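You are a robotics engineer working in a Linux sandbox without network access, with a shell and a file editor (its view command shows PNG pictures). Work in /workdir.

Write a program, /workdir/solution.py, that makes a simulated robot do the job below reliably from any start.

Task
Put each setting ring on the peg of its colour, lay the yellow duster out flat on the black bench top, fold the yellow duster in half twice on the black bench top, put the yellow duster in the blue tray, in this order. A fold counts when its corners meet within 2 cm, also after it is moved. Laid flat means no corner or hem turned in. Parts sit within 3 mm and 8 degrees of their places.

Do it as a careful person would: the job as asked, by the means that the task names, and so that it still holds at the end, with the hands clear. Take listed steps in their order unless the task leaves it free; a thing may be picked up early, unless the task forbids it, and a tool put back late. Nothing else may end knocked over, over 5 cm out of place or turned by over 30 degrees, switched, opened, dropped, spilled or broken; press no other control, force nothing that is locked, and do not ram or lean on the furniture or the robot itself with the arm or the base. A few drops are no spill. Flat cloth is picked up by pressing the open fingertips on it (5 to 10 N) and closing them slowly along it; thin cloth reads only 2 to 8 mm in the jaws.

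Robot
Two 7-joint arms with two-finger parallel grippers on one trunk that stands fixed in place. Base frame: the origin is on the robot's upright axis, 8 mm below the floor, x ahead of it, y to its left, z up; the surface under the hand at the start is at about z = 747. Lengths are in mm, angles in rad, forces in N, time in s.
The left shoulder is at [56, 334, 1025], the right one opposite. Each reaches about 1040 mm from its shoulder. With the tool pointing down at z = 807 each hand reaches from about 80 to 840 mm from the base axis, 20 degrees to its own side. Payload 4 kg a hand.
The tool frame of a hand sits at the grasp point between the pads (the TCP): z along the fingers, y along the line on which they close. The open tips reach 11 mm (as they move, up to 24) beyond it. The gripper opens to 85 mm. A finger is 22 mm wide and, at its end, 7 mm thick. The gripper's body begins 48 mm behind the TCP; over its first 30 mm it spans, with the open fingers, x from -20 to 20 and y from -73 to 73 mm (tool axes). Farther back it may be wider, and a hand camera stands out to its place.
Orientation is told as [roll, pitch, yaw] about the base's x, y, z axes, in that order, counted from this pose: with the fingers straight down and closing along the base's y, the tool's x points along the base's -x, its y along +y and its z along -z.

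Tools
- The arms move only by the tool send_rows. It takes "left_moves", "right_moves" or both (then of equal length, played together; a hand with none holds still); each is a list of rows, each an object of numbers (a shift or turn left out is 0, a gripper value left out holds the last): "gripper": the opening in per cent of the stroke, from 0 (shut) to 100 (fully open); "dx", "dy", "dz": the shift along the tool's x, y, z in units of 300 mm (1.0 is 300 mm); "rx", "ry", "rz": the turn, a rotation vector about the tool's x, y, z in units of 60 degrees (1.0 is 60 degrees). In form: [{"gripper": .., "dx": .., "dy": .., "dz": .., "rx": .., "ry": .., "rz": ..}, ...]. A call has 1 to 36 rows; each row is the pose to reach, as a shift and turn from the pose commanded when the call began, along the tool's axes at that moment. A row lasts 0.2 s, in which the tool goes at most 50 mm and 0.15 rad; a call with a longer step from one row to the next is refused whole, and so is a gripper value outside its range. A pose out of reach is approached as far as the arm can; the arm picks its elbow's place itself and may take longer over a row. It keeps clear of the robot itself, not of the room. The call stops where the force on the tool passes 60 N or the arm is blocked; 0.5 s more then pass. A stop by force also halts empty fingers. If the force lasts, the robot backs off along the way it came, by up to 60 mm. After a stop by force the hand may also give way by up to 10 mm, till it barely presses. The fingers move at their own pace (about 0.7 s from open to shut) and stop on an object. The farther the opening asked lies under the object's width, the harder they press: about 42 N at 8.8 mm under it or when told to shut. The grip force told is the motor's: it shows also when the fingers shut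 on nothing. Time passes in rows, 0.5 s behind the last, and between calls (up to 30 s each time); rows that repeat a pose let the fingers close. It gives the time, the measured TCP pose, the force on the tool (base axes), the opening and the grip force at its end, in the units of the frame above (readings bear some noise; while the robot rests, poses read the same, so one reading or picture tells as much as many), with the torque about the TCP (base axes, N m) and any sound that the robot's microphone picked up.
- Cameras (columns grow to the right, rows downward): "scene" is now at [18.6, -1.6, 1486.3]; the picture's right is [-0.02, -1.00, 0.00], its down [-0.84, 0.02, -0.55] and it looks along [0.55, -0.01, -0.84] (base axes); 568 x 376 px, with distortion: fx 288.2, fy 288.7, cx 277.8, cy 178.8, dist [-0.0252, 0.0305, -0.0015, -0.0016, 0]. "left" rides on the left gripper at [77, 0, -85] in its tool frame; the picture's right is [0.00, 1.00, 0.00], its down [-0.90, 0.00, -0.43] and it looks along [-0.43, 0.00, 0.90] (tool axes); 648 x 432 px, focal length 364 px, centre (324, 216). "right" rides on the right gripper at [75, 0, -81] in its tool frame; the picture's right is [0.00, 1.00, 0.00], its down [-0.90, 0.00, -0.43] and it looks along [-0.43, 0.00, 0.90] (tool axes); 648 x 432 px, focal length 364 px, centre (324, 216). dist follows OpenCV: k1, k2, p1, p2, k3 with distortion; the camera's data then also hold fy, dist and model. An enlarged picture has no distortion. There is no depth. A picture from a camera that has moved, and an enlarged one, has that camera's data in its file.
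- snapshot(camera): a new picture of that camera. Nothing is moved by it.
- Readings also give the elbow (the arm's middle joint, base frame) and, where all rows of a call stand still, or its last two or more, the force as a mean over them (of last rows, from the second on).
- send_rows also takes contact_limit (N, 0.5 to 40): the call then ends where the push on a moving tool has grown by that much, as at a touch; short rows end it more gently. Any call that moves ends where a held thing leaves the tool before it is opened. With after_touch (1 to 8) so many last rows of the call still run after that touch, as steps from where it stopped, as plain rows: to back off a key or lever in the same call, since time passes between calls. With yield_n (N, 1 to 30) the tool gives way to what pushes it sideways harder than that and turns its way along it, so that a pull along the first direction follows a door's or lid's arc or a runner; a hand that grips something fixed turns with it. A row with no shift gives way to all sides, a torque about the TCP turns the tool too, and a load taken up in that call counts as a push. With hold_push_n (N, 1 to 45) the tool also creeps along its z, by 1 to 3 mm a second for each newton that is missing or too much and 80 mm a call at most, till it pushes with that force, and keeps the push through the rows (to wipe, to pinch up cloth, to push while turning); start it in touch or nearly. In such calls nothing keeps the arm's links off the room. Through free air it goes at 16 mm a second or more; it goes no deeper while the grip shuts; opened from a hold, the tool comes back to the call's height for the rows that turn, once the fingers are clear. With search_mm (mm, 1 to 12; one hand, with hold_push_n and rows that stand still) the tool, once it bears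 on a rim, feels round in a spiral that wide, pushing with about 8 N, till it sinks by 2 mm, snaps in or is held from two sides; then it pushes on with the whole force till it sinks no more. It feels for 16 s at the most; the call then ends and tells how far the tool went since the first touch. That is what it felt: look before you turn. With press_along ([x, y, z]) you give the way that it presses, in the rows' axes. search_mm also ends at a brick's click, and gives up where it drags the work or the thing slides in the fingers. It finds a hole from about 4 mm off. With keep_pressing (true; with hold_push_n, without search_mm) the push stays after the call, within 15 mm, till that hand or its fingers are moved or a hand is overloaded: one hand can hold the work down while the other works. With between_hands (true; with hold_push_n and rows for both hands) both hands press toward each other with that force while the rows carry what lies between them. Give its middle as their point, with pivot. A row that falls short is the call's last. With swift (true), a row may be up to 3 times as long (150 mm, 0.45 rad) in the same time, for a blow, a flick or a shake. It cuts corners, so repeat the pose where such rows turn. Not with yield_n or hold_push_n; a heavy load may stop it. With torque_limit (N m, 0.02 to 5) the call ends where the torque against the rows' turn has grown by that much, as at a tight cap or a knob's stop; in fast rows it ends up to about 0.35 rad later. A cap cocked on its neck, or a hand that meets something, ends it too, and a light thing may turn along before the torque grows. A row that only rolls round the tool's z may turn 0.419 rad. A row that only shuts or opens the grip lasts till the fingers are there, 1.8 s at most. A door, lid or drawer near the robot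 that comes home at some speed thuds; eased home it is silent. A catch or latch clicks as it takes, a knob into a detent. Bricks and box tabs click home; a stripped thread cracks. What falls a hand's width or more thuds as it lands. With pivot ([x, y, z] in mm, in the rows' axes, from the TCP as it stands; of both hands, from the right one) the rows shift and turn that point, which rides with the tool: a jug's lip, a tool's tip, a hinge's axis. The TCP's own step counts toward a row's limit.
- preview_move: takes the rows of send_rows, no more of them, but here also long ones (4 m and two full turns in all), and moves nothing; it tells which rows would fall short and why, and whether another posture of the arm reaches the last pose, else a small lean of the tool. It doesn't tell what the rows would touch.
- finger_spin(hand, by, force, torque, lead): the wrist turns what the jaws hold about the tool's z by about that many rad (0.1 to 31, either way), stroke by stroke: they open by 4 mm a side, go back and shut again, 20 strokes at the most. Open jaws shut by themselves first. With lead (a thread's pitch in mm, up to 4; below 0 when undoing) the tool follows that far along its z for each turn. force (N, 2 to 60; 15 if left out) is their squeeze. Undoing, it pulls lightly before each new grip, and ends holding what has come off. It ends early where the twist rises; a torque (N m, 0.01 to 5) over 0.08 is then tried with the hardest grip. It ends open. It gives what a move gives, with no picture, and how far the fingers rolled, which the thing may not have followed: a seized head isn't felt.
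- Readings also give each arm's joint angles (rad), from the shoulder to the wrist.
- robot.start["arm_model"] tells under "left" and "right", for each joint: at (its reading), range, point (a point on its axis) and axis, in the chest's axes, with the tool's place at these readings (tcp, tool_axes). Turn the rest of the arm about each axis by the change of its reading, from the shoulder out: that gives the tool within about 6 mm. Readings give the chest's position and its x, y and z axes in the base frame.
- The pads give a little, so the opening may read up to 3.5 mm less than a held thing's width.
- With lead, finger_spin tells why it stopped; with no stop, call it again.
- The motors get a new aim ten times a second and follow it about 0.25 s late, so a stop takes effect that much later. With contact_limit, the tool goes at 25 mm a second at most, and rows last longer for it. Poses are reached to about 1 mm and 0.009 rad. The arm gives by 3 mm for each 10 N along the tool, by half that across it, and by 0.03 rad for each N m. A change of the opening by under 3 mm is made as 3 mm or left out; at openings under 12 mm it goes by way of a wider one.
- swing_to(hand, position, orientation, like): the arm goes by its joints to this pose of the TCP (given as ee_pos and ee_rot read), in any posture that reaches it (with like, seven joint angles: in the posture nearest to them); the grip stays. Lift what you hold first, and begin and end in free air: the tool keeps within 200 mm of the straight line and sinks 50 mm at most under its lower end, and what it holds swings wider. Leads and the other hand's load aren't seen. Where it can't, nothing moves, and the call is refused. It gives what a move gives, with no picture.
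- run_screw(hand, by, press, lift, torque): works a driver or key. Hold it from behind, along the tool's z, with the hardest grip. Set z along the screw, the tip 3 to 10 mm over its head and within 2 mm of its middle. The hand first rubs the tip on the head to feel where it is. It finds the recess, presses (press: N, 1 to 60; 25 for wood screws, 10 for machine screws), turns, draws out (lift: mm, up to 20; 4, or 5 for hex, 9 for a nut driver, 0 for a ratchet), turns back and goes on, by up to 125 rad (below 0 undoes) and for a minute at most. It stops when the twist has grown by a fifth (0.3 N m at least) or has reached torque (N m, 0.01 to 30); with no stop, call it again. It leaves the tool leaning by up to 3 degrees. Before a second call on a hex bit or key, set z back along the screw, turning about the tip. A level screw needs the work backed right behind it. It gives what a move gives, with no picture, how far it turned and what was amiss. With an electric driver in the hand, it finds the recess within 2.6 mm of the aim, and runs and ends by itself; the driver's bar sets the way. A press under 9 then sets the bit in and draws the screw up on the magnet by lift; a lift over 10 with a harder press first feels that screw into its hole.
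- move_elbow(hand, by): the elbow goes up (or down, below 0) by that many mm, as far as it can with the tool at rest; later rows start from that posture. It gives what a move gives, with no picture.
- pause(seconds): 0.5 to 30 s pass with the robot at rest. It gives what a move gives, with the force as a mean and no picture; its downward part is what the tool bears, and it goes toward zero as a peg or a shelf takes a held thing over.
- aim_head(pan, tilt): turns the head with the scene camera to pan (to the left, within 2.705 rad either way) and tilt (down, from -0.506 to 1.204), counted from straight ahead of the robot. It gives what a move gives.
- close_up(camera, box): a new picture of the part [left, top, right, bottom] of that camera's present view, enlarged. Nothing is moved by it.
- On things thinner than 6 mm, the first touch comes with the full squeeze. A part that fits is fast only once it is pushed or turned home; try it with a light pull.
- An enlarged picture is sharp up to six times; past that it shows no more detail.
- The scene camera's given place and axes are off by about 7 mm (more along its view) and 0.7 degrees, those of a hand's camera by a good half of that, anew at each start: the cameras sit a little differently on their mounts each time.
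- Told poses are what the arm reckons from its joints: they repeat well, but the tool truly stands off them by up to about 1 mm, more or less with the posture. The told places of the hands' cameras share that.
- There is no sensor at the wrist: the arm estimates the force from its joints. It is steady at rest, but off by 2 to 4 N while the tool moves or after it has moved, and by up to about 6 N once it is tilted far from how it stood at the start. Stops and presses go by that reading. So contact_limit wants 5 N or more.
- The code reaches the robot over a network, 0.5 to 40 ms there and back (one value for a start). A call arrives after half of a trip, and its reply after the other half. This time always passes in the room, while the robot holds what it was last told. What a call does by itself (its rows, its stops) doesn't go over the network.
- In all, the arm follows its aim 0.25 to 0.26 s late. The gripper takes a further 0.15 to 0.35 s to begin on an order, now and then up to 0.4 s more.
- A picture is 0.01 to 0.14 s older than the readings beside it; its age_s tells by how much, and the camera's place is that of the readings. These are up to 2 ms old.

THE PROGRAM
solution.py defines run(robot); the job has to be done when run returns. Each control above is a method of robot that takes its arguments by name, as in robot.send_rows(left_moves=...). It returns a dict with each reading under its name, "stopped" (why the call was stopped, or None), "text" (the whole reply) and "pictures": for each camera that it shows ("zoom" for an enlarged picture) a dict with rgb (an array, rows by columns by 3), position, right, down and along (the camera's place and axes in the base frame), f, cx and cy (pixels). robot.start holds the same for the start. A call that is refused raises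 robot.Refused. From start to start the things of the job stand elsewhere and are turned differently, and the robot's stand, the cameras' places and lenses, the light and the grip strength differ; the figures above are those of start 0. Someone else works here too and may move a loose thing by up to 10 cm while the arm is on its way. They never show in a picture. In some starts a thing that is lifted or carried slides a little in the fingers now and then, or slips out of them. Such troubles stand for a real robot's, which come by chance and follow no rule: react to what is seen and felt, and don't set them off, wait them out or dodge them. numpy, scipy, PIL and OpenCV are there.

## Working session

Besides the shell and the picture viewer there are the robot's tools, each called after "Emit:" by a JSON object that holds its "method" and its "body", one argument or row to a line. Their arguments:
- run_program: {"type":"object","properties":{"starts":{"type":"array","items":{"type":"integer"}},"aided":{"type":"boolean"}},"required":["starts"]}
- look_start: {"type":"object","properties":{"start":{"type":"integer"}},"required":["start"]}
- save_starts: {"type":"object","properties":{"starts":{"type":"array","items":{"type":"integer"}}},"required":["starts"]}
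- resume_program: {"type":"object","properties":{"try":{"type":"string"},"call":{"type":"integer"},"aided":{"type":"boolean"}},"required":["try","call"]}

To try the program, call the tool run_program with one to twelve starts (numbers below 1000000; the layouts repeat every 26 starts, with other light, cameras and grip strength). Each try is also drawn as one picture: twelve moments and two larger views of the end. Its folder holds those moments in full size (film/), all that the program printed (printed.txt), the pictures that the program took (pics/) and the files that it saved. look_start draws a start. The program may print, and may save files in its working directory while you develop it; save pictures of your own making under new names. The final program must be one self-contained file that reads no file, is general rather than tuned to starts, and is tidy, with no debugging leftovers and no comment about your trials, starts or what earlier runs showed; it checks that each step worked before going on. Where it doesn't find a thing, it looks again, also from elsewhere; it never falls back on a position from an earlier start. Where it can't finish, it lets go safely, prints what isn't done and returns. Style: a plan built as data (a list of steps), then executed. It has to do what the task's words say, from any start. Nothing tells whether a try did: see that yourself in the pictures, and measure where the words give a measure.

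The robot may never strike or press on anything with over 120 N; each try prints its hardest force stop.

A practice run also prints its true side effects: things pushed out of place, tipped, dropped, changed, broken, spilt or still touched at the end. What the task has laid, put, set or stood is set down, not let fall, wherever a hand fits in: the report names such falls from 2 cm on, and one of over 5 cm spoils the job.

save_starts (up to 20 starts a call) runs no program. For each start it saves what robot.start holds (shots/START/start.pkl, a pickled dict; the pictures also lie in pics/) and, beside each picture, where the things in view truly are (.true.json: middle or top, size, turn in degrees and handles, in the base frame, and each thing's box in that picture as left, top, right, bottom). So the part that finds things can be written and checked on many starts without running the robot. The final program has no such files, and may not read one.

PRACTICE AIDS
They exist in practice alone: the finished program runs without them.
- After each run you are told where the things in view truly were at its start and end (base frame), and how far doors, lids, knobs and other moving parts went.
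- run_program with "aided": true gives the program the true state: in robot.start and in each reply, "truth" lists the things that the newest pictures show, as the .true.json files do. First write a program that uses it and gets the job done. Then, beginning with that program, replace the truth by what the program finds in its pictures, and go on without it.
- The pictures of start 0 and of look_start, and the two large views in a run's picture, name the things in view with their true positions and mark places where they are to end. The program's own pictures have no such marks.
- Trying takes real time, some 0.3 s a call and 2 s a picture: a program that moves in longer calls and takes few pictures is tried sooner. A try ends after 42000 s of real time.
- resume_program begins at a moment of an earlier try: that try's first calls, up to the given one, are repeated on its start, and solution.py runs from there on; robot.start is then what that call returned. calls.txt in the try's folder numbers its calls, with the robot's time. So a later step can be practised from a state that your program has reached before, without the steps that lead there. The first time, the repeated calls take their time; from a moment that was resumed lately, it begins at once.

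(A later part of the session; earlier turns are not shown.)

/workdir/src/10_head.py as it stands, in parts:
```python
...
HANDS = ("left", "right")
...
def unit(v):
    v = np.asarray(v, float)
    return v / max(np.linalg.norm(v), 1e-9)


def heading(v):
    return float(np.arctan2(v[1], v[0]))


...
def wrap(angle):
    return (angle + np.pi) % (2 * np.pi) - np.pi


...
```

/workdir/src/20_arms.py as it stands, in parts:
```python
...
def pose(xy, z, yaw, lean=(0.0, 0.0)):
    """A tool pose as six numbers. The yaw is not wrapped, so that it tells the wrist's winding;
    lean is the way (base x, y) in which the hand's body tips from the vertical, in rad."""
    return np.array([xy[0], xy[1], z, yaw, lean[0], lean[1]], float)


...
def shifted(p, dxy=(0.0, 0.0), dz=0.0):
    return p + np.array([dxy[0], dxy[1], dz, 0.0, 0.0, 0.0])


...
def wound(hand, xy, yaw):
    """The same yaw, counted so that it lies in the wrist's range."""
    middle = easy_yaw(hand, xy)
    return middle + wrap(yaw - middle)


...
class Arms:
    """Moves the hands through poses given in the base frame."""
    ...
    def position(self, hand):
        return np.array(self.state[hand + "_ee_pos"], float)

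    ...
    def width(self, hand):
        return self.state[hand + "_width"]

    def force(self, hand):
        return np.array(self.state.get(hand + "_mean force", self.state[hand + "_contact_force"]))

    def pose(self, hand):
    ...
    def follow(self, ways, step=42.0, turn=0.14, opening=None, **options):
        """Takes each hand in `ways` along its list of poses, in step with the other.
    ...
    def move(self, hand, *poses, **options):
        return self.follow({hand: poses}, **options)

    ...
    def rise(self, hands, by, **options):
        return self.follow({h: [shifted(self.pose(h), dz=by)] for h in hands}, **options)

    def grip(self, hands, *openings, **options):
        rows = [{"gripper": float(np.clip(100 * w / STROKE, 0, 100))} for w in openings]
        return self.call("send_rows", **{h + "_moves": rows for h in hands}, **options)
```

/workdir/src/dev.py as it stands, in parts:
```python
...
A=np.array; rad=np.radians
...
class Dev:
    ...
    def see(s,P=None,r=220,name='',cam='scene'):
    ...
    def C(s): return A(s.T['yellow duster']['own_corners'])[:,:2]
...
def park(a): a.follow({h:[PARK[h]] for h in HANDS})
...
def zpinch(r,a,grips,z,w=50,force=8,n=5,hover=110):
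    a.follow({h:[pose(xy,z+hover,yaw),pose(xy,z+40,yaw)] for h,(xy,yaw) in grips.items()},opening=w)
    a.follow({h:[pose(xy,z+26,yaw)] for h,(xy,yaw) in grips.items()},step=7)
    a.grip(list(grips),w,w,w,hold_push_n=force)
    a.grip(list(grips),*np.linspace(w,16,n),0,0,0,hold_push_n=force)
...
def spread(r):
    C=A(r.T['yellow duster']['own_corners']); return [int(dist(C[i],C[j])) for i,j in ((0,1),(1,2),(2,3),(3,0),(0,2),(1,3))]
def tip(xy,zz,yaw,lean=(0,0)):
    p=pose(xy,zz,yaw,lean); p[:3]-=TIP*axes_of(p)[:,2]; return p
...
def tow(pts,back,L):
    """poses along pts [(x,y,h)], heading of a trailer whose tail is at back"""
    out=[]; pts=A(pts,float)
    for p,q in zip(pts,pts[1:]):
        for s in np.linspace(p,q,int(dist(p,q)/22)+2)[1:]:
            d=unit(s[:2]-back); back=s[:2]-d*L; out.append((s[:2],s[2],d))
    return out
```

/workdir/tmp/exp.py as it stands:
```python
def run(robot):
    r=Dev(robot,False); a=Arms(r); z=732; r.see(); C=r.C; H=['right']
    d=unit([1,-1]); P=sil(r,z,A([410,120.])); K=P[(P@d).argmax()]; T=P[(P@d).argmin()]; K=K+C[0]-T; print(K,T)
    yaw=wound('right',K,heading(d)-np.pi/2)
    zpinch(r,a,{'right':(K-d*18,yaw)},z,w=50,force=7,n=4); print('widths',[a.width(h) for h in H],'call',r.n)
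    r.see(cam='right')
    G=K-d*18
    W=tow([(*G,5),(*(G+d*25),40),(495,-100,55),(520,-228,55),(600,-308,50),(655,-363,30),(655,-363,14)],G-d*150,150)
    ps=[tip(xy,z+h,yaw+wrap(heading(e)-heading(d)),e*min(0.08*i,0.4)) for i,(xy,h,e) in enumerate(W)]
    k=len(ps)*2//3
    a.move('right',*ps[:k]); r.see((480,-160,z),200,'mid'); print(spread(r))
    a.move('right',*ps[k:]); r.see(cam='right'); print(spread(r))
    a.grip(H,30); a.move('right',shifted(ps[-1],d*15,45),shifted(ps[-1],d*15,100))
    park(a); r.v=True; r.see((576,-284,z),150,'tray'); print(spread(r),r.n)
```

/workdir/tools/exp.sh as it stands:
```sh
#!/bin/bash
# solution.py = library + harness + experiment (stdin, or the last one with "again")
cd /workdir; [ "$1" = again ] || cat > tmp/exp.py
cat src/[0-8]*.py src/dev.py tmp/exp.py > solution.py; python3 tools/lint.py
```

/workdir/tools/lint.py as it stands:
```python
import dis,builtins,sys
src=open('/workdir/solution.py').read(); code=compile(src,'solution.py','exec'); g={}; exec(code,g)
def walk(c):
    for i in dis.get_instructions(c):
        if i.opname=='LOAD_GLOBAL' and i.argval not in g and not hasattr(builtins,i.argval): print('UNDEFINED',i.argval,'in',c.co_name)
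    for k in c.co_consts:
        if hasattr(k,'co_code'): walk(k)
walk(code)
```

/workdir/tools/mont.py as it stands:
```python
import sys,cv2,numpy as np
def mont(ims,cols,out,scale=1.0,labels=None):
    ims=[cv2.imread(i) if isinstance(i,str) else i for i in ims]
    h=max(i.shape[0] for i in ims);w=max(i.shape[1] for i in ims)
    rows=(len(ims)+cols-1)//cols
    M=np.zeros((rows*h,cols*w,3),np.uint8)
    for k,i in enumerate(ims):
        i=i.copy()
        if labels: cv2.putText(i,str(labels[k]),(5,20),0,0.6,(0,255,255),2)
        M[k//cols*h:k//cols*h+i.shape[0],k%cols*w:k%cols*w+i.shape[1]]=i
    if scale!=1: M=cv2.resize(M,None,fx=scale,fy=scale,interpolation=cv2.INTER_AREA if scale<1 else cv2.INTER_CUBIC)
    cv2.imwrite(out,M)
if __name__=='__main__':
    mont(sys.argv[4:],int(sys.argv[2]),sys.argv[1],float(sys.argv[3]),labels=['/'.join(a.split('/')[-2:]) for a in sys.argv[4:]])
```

View /workdir/tmp/a.png

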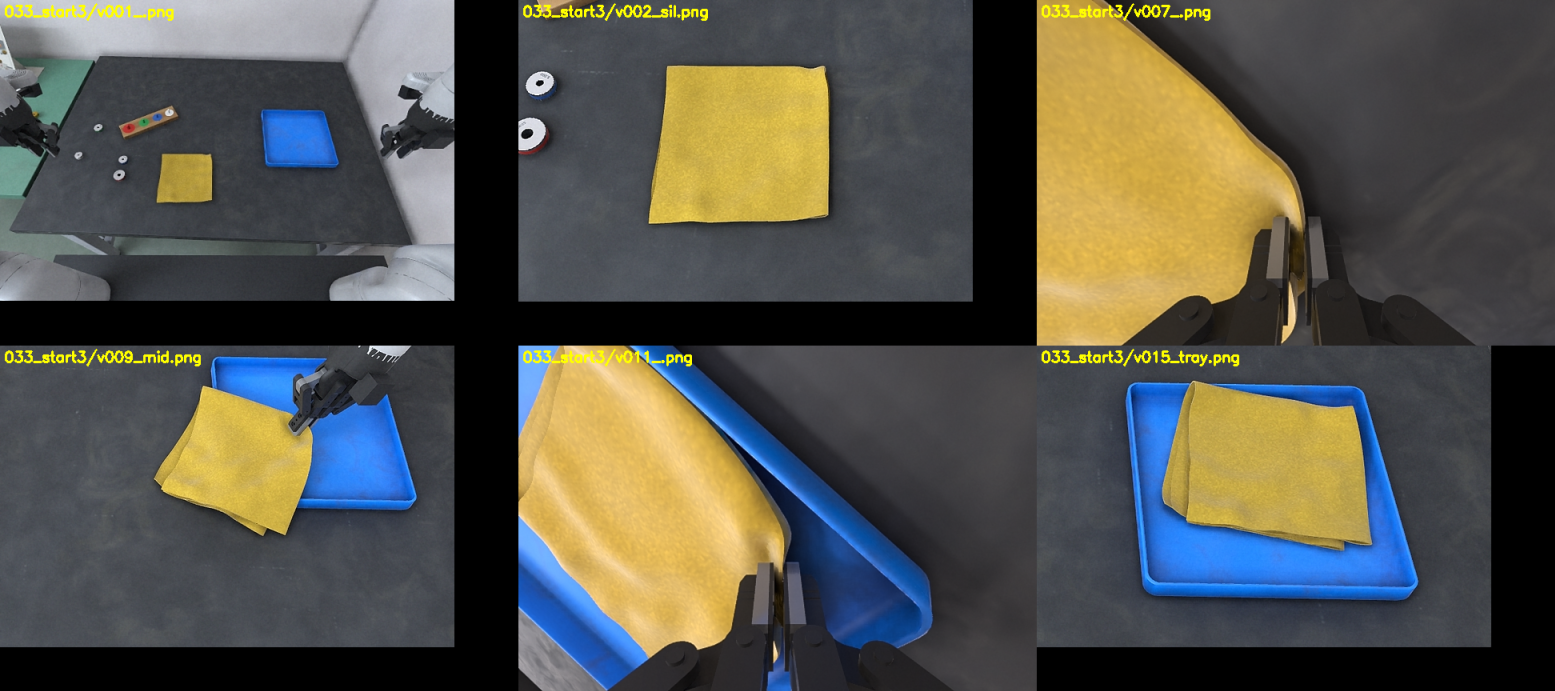

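```bash
cd /workdir && tools/exp.sh <<'E'
MODE='low'
def run(robot):
    r=Dev(robot,False); a=Arms(r); z=732; r.see(); C=r.C; H=['right']
    d=unit([1,0]); K=A([492,118.])
    yaw=wound('right',K,heading(d)-np.pi/2)
    G=K-d*20
    zpinch(r,a,{'right':(G,yaw)},z,w=54,force=7,n=4); print('widths',[a.width(h) for h in H],'call',r.n)
    r.see(cam='right'); print(spread(r))
    if MODE=='low':
        W=tow([(*G,5),(*(G+d*25),35),(560,80,40),(590,-20,50),(576,-150,55),(576,-300,50),(576,-372,30),(576,-372,14)],G-d*120,120)
        ps=[tip(xy,z+h,yaw+wrap(heading(e)-heading(d)),e*min(0.08*i,0.4)) for i,(xy,h,e) in enumerate(W)]
        k=len(ps)*2//3
    else:
        e=A([0,-1.]); y2=yaw-np.pi/2
        ps=[tip(G,z+60,yaw),tip(G-d*60,z+210,yaw),tip((576,-190),z+210,y2),tip((576,-195),z+175,y2,e*0.4),tip((576,-260),z+130,y2,e*0.4),tip((576,-360),z+32,y2,e*0.4),tip((576,-376),z+16,y2,e*0.4)]; k=3
    a.move('right',*ps[:k]); r.see((560,-160,z+40),200,'mid'); print(spread(r))
    a.move('right',*ps[k:],step=28); r.see(cam='right'); print(spread(r))
    a.grip(H,30); a.move('right',shifted(ps[-1],(0,-15),45),shifted(ps[-1],(0,-15),100))
    park(a); r.v=True; r.see((576,-284,z),150,'tray'); print(spread(r),r.n)
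E
```

```text
(no output)
```

Emit:
{"method": "resume_program", "body": {
  "try": "032_start3",
  "call": 69,
  "aided": true
}}

```text
start 3: the program ran to its end; ended at 157 s after 14 calls; force stops 0; side effects: none; picture: runs/034_start3/film.png
truly, at the start (base frame, mm): wooden peg stand middle [649.0, 282.0, 751.0], turned 119.0 degrees; white-banded setting ring middle [493.0, 508.0, 739.0], turned 89.0 degrees; blue-banded setting ring middle [476.0, 345.0, 739.0], turned 65.0 degrees; green-banded setting ring middle [618.0, 474.0, 739.0], turned 40.0 degrees; red-banded setting ring middle [414.0, 344.0, 739.0], turned 134.0 degrees; yellow duster middle [741.0, -23.0, 754.0], its own corners [[682.0, 19.0, 733.0], [662.0, -119.0, 733.0], [776.0, 4.0, 793.0], [758.0, 110.0, 733.0]], 20% lying open; black bench top top [639.0, 21.0, 732.0], turned -92.0 degrees; tray top [576.0, -284.0, 736.0], turned -91.0 degrees; blue tray middle [576.0, -284.0, 745.0], turned -91.0 degrees
truly, at the end (base frame, mm): wooden peg stand middle [649.0, 282.0, 751.0], turned 119.0 degrees; white-banded setting ring middle [493.0, 508.0, 739.0], turned 89.0 degrees; blue-banded setting ring middle [476.0, 345.0, 739.0], turned 65.0 degrees; green-banded setting ring middle [618.0, 474.0, 739.0], turned 40.0 degrees; red-banded setting ring middle [414.0, 344.0, 739.0], turned 134.0 degrees; yellow duster middle [579.0, -324.0, 742.0], its own corners [[662.0, -242.0, 744.0], [654.0, -241.0, 743.0], [659.0, -244.0, 743.0], [662.0, -237.0, 744.0]], 25% lying open; black bench top top [639.0, 21.0, 732.0], turned -92.0 degrees; tray top [576.0, -286.0, 736.0], turned -91.0 degrees; blue tray middle [576.0, -286.0, 745.0], turned -91.0 degrees
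widths [6.3] call 5
[8, 7, 5, 12, 8, 11]
[7, 6, 4, 10, 8, 10]
[8, 6, 7, 5, 3, 9]
   duster tray [[662, -242, 744], [654, -241, 743], [659, -244, 743], [662, -237, 744]] open 0.25 top 761.0 
[8, 5, 7, 5, 3, 9] 14
```

```bash
cd /workdir && sed -i "s/^MODE='low'/MODE='hang'/" tmp/exp.py && tools/exp.sh again
```

```text
(no output)
```

Emit:
{"method": "resume_program", "body": {
  "try": "032_start3",
  "call": 69,
  "aided": true
}}

```text
start 3: the program ran to its end; ended at 158 s after 14 calls; force stops 0; side effects: none; picture: runs/035_start3/film.png
truly, at the start (base frame, mm): wooden peg stand middle [649.0, 282.0, 751.0], turned 119.0 degrees; white-banded setting ring middle [493.0, 508.0, 739.0], turned 89.0 degrees; blue-banded setting ring middle [476.0, 345.0, 739.0], turned 65.0 degrees; green-banded setting ring middle [618.0, 474.0, 739.0], turned 40.0 degrees; red-banded setting ring middle [414.0, 344.0, 739.0], turned 134.0 degrees; yellow duster middle [741.0, -23.0, 754.0], its own corners [[682.0, 19.0, 733.0], [662.0, -119.0, 733.0], [776.0, 4.0, 793.0], [758.0, 110.0, 733.0]], 20% lying open; black bench top top [639.0, 21.0, 732.0], turned -92.0 degrees; tray top [576.0, -284.0, 736.0], turned -91.0 degrees; blue tray middle [576.0, -284.0, 745.0], turned -91.0 degrees
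truly, at the end (base frame, mm): wooden peg stand middle [649.0, 282.0, 751.0], turned 119.0 degrees; white-banded setting ring middle [493.0, 508.0, 739.0], turned 89.0 degrees; blue-banded setting ring middle [476.0, 345.0, 739.0], turned 65.0 degrees; green-banded setting ring middle [618.0, 474.0, 739.0], turned 40.0 degrees; red-banded setting ring middle [414.0, 344.0, 739.0], turned 134.0 degrees; yellow duster middle [578.0, -332.0, 744.0], its own corners [[666.0, -247.0, 737.0], [655.0, -251.0, 739.0], [661.0, -259.0, 741.0], [661.0, -256.0, 739.0]], 24% lying open; black bench top top [639.0, 21.0, 732.0], turned -92.0 degrees; tray top [577.0, -289.0, 736.0], turned -91.0 degrees; blue tray middle [577.0, -289.0, 745.0], turned -91.0 degrees
widths [6.3] call 5
[8, 7, 5, 12, 8, 11]
[22, 2, 12, 25, 21, 12]
[12, 9, 3, 10, 13, 7]
   duster tray [[666, -247, 737], [655, -251, 739], [661, -259, 741], [661, -256, 739]] open 0.24 top 763.0 
[11, 10, 3, 10, 13, 7] 14
```

```bash
cd /workdir && python3 tools/mont.py tmp/a.png 4 0.7 $(ls runs/034*/v*.png runs/035*/v*.png | grep -v v001)
```

```text
(no output)
```

View /workdir/tmp/a.png

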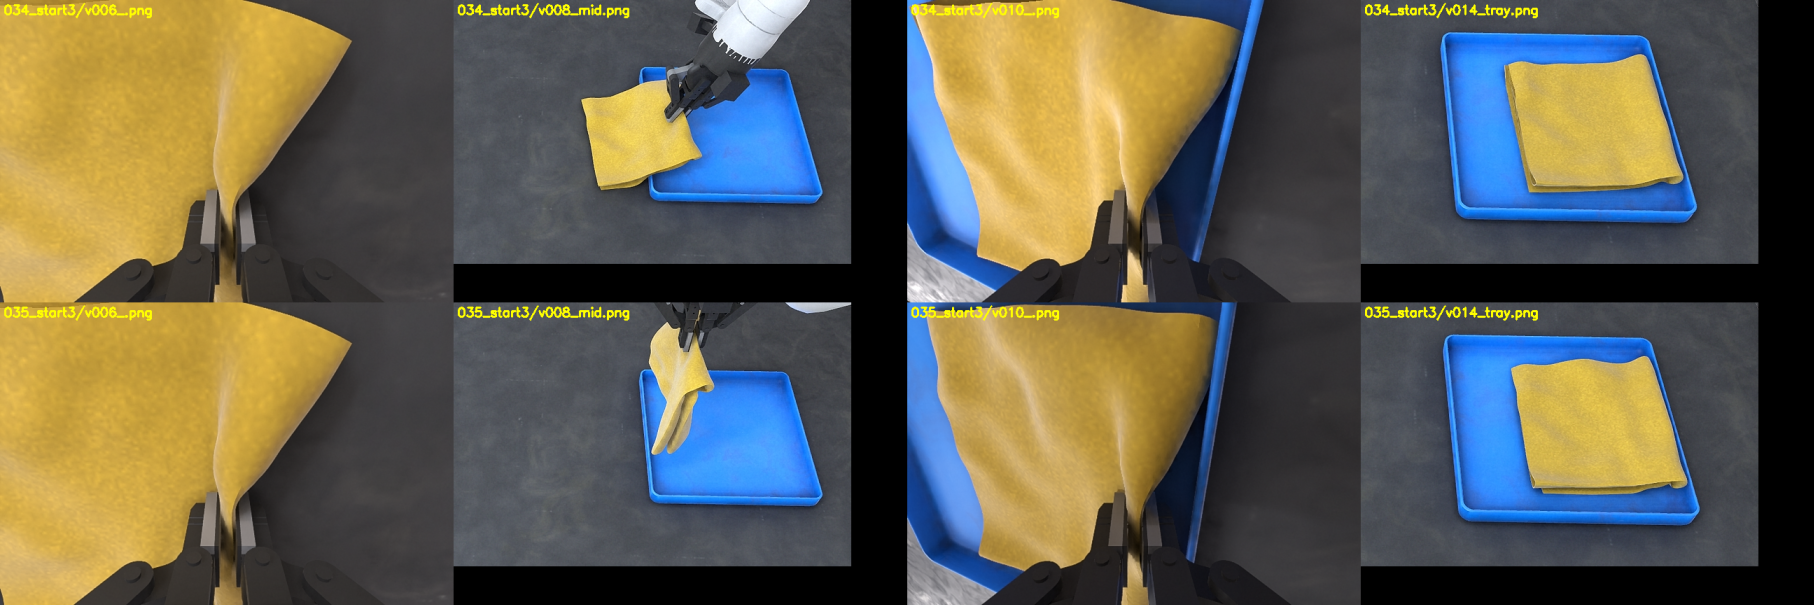

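```bash
cd /workdir && tools/exp.sh <<'E'
def run(robot):
    r=Dev(robot,False); a=Arms(r); z=732; r.see(); C=r.C; H=HANDS; print(C.tolist())
    G={'left':(A([555,40.]),np.pi),'right':(A([305,40.]),np.pi)}
    a.follow({h:[pose(xy,z+110,yaw),pose(xy,z+40,yaw)] for h,(xy,yaw) in G.items()},opening=0)
    a.follow({h:[pose(xy,z+28,yaw)] for h,(xy,yaw) in G.items()},step=7)
    a.grip(H,0,0,0,hold_push_n=4); print([a.force(h) for h in H],[a.position(h)[2]-z for h in H])
    a.follow({h:[shifted(a.pose(h),(0,-12))] for h in H},step=3,hold_push_n=4); print([a.force(h) for h in H])
    a.rise(H,100); r.see((430,20,z),220,'wipe'); print(r.C.tolist())
    G={'left':(A([565,65.]),np.pi),'right':(A([295,65.]),np.pi)}
    zpinch(r,a,G,z,w=20,force=4,n=1); print('widths',[a.width(h) for h in H],'call',r.n)
    a.rise(H,60,step=15); r.v=True; r.see((430,20,z),220,'lift'); r.see(cam='left'); r.see(cam='right')
E
```

```text
(no output)
```

Emit:
{"method": "resume_program", "body": {
  "try": "031_start3",
  "call": 52,
  "aided": true
}}

```text
start 3: the program ran to its end; ended at 127 s after 15 calls; force stops 0; side effects: none; picture: runs/036_start3/film.png
truly, at the start (base frame, mm): wooden peg stand middle [649.0, 282.0, 751.0], turned 119.0 degrees; white-banded setting ring middle [493.0, 508.0, 739.0], turned 89.0 degrees; blue-banded setting ring middle [476.0, 345.0, 739.0], turned 65.0 degrees; green-banded setting ring middle [618.0, 474.0, 739.0], turned 40.0 degrees; red-banded setting ring middle [414.0, 344.0, 739.0], turned 134.0 degrees; yellow duster middle [741.0, -23.0, 754.0], its own corners [[682.0, 19.0, 733.0], [662.0, -119.0, 733.0], [776.0, 4.0, 793.0], [758.0, 110.0, 733.0]], 20% lying open; black bench top top [639.0, 21.0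, 732.0], turned -92.0 degrees; tray top [576.0, -284.0, 736.0], turned -91.0 degrees; blue tray middle [576.0, -284.0, 745.0], turned -91.0 degrees
truly, at the end (base frame, mm): wooden peg stand middle [649.0, 282.0, 751.0], turned 119.0 degrees; blue-banded setting ring middle [476.0, 345.0, 739.0], turned 65.0 degrees; green-banded setting ring middle [618.0, 474.0, 739.0], turned 40.0 degrees; red-banded setting ring middle [414.0, 344.0, 739.0], turned 134.0 degrees; yellow duster middle [429.0, 2.0, 735.0], its own corners [[253.0, 91.0, 734.0], [254.0, 82.0, 733.0], [608.0, 76.0, 733.0], [603.0, 83.0, 734.0]], 50% lying open; black bench top top [639.0, 21.0, 732.0], turned -92.0 degrees
[[253.0, 110.0], [254.0, 100.0], [606.0, 96.0], [601.0, 104.0]]
[array([-1.1,  1.8,  3.3]), array([ 0.6, -0.1,  2.4])] [np.float64(25.399999999999977), np.float64(26.299999999999955)]
[array([1.7, 2.1, 3.3]), array([1.3, 2.6, 3.9])]
[[253.0, 99.0], [254.0, 89.0], [606.0, 84.0], [601.0, 91.0]]
widths [0.0, 0.0] call 11
   duster lift [[253, 91, 734], [254, 82, 733], [608, 76, 733], [603, 83, 734]] open 0.5 top 748.0 
   duster  [[253, 91, 734], [254, 82, 733], [608, 76, 733], [603, 83, 734]] open 0.5 top 748.0 
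   duster  [[253, 91, 734], [254, 82, 733], [608, 76, 733], [603, 83, 734]] open 0.5 top 748.0
```

```bash
cd /workdir && python3 tools/mont.py tmp/a.png 4 0.7 $(ls runs/036*/v*.png | grep -v v001)
```

```text
(no output)
```

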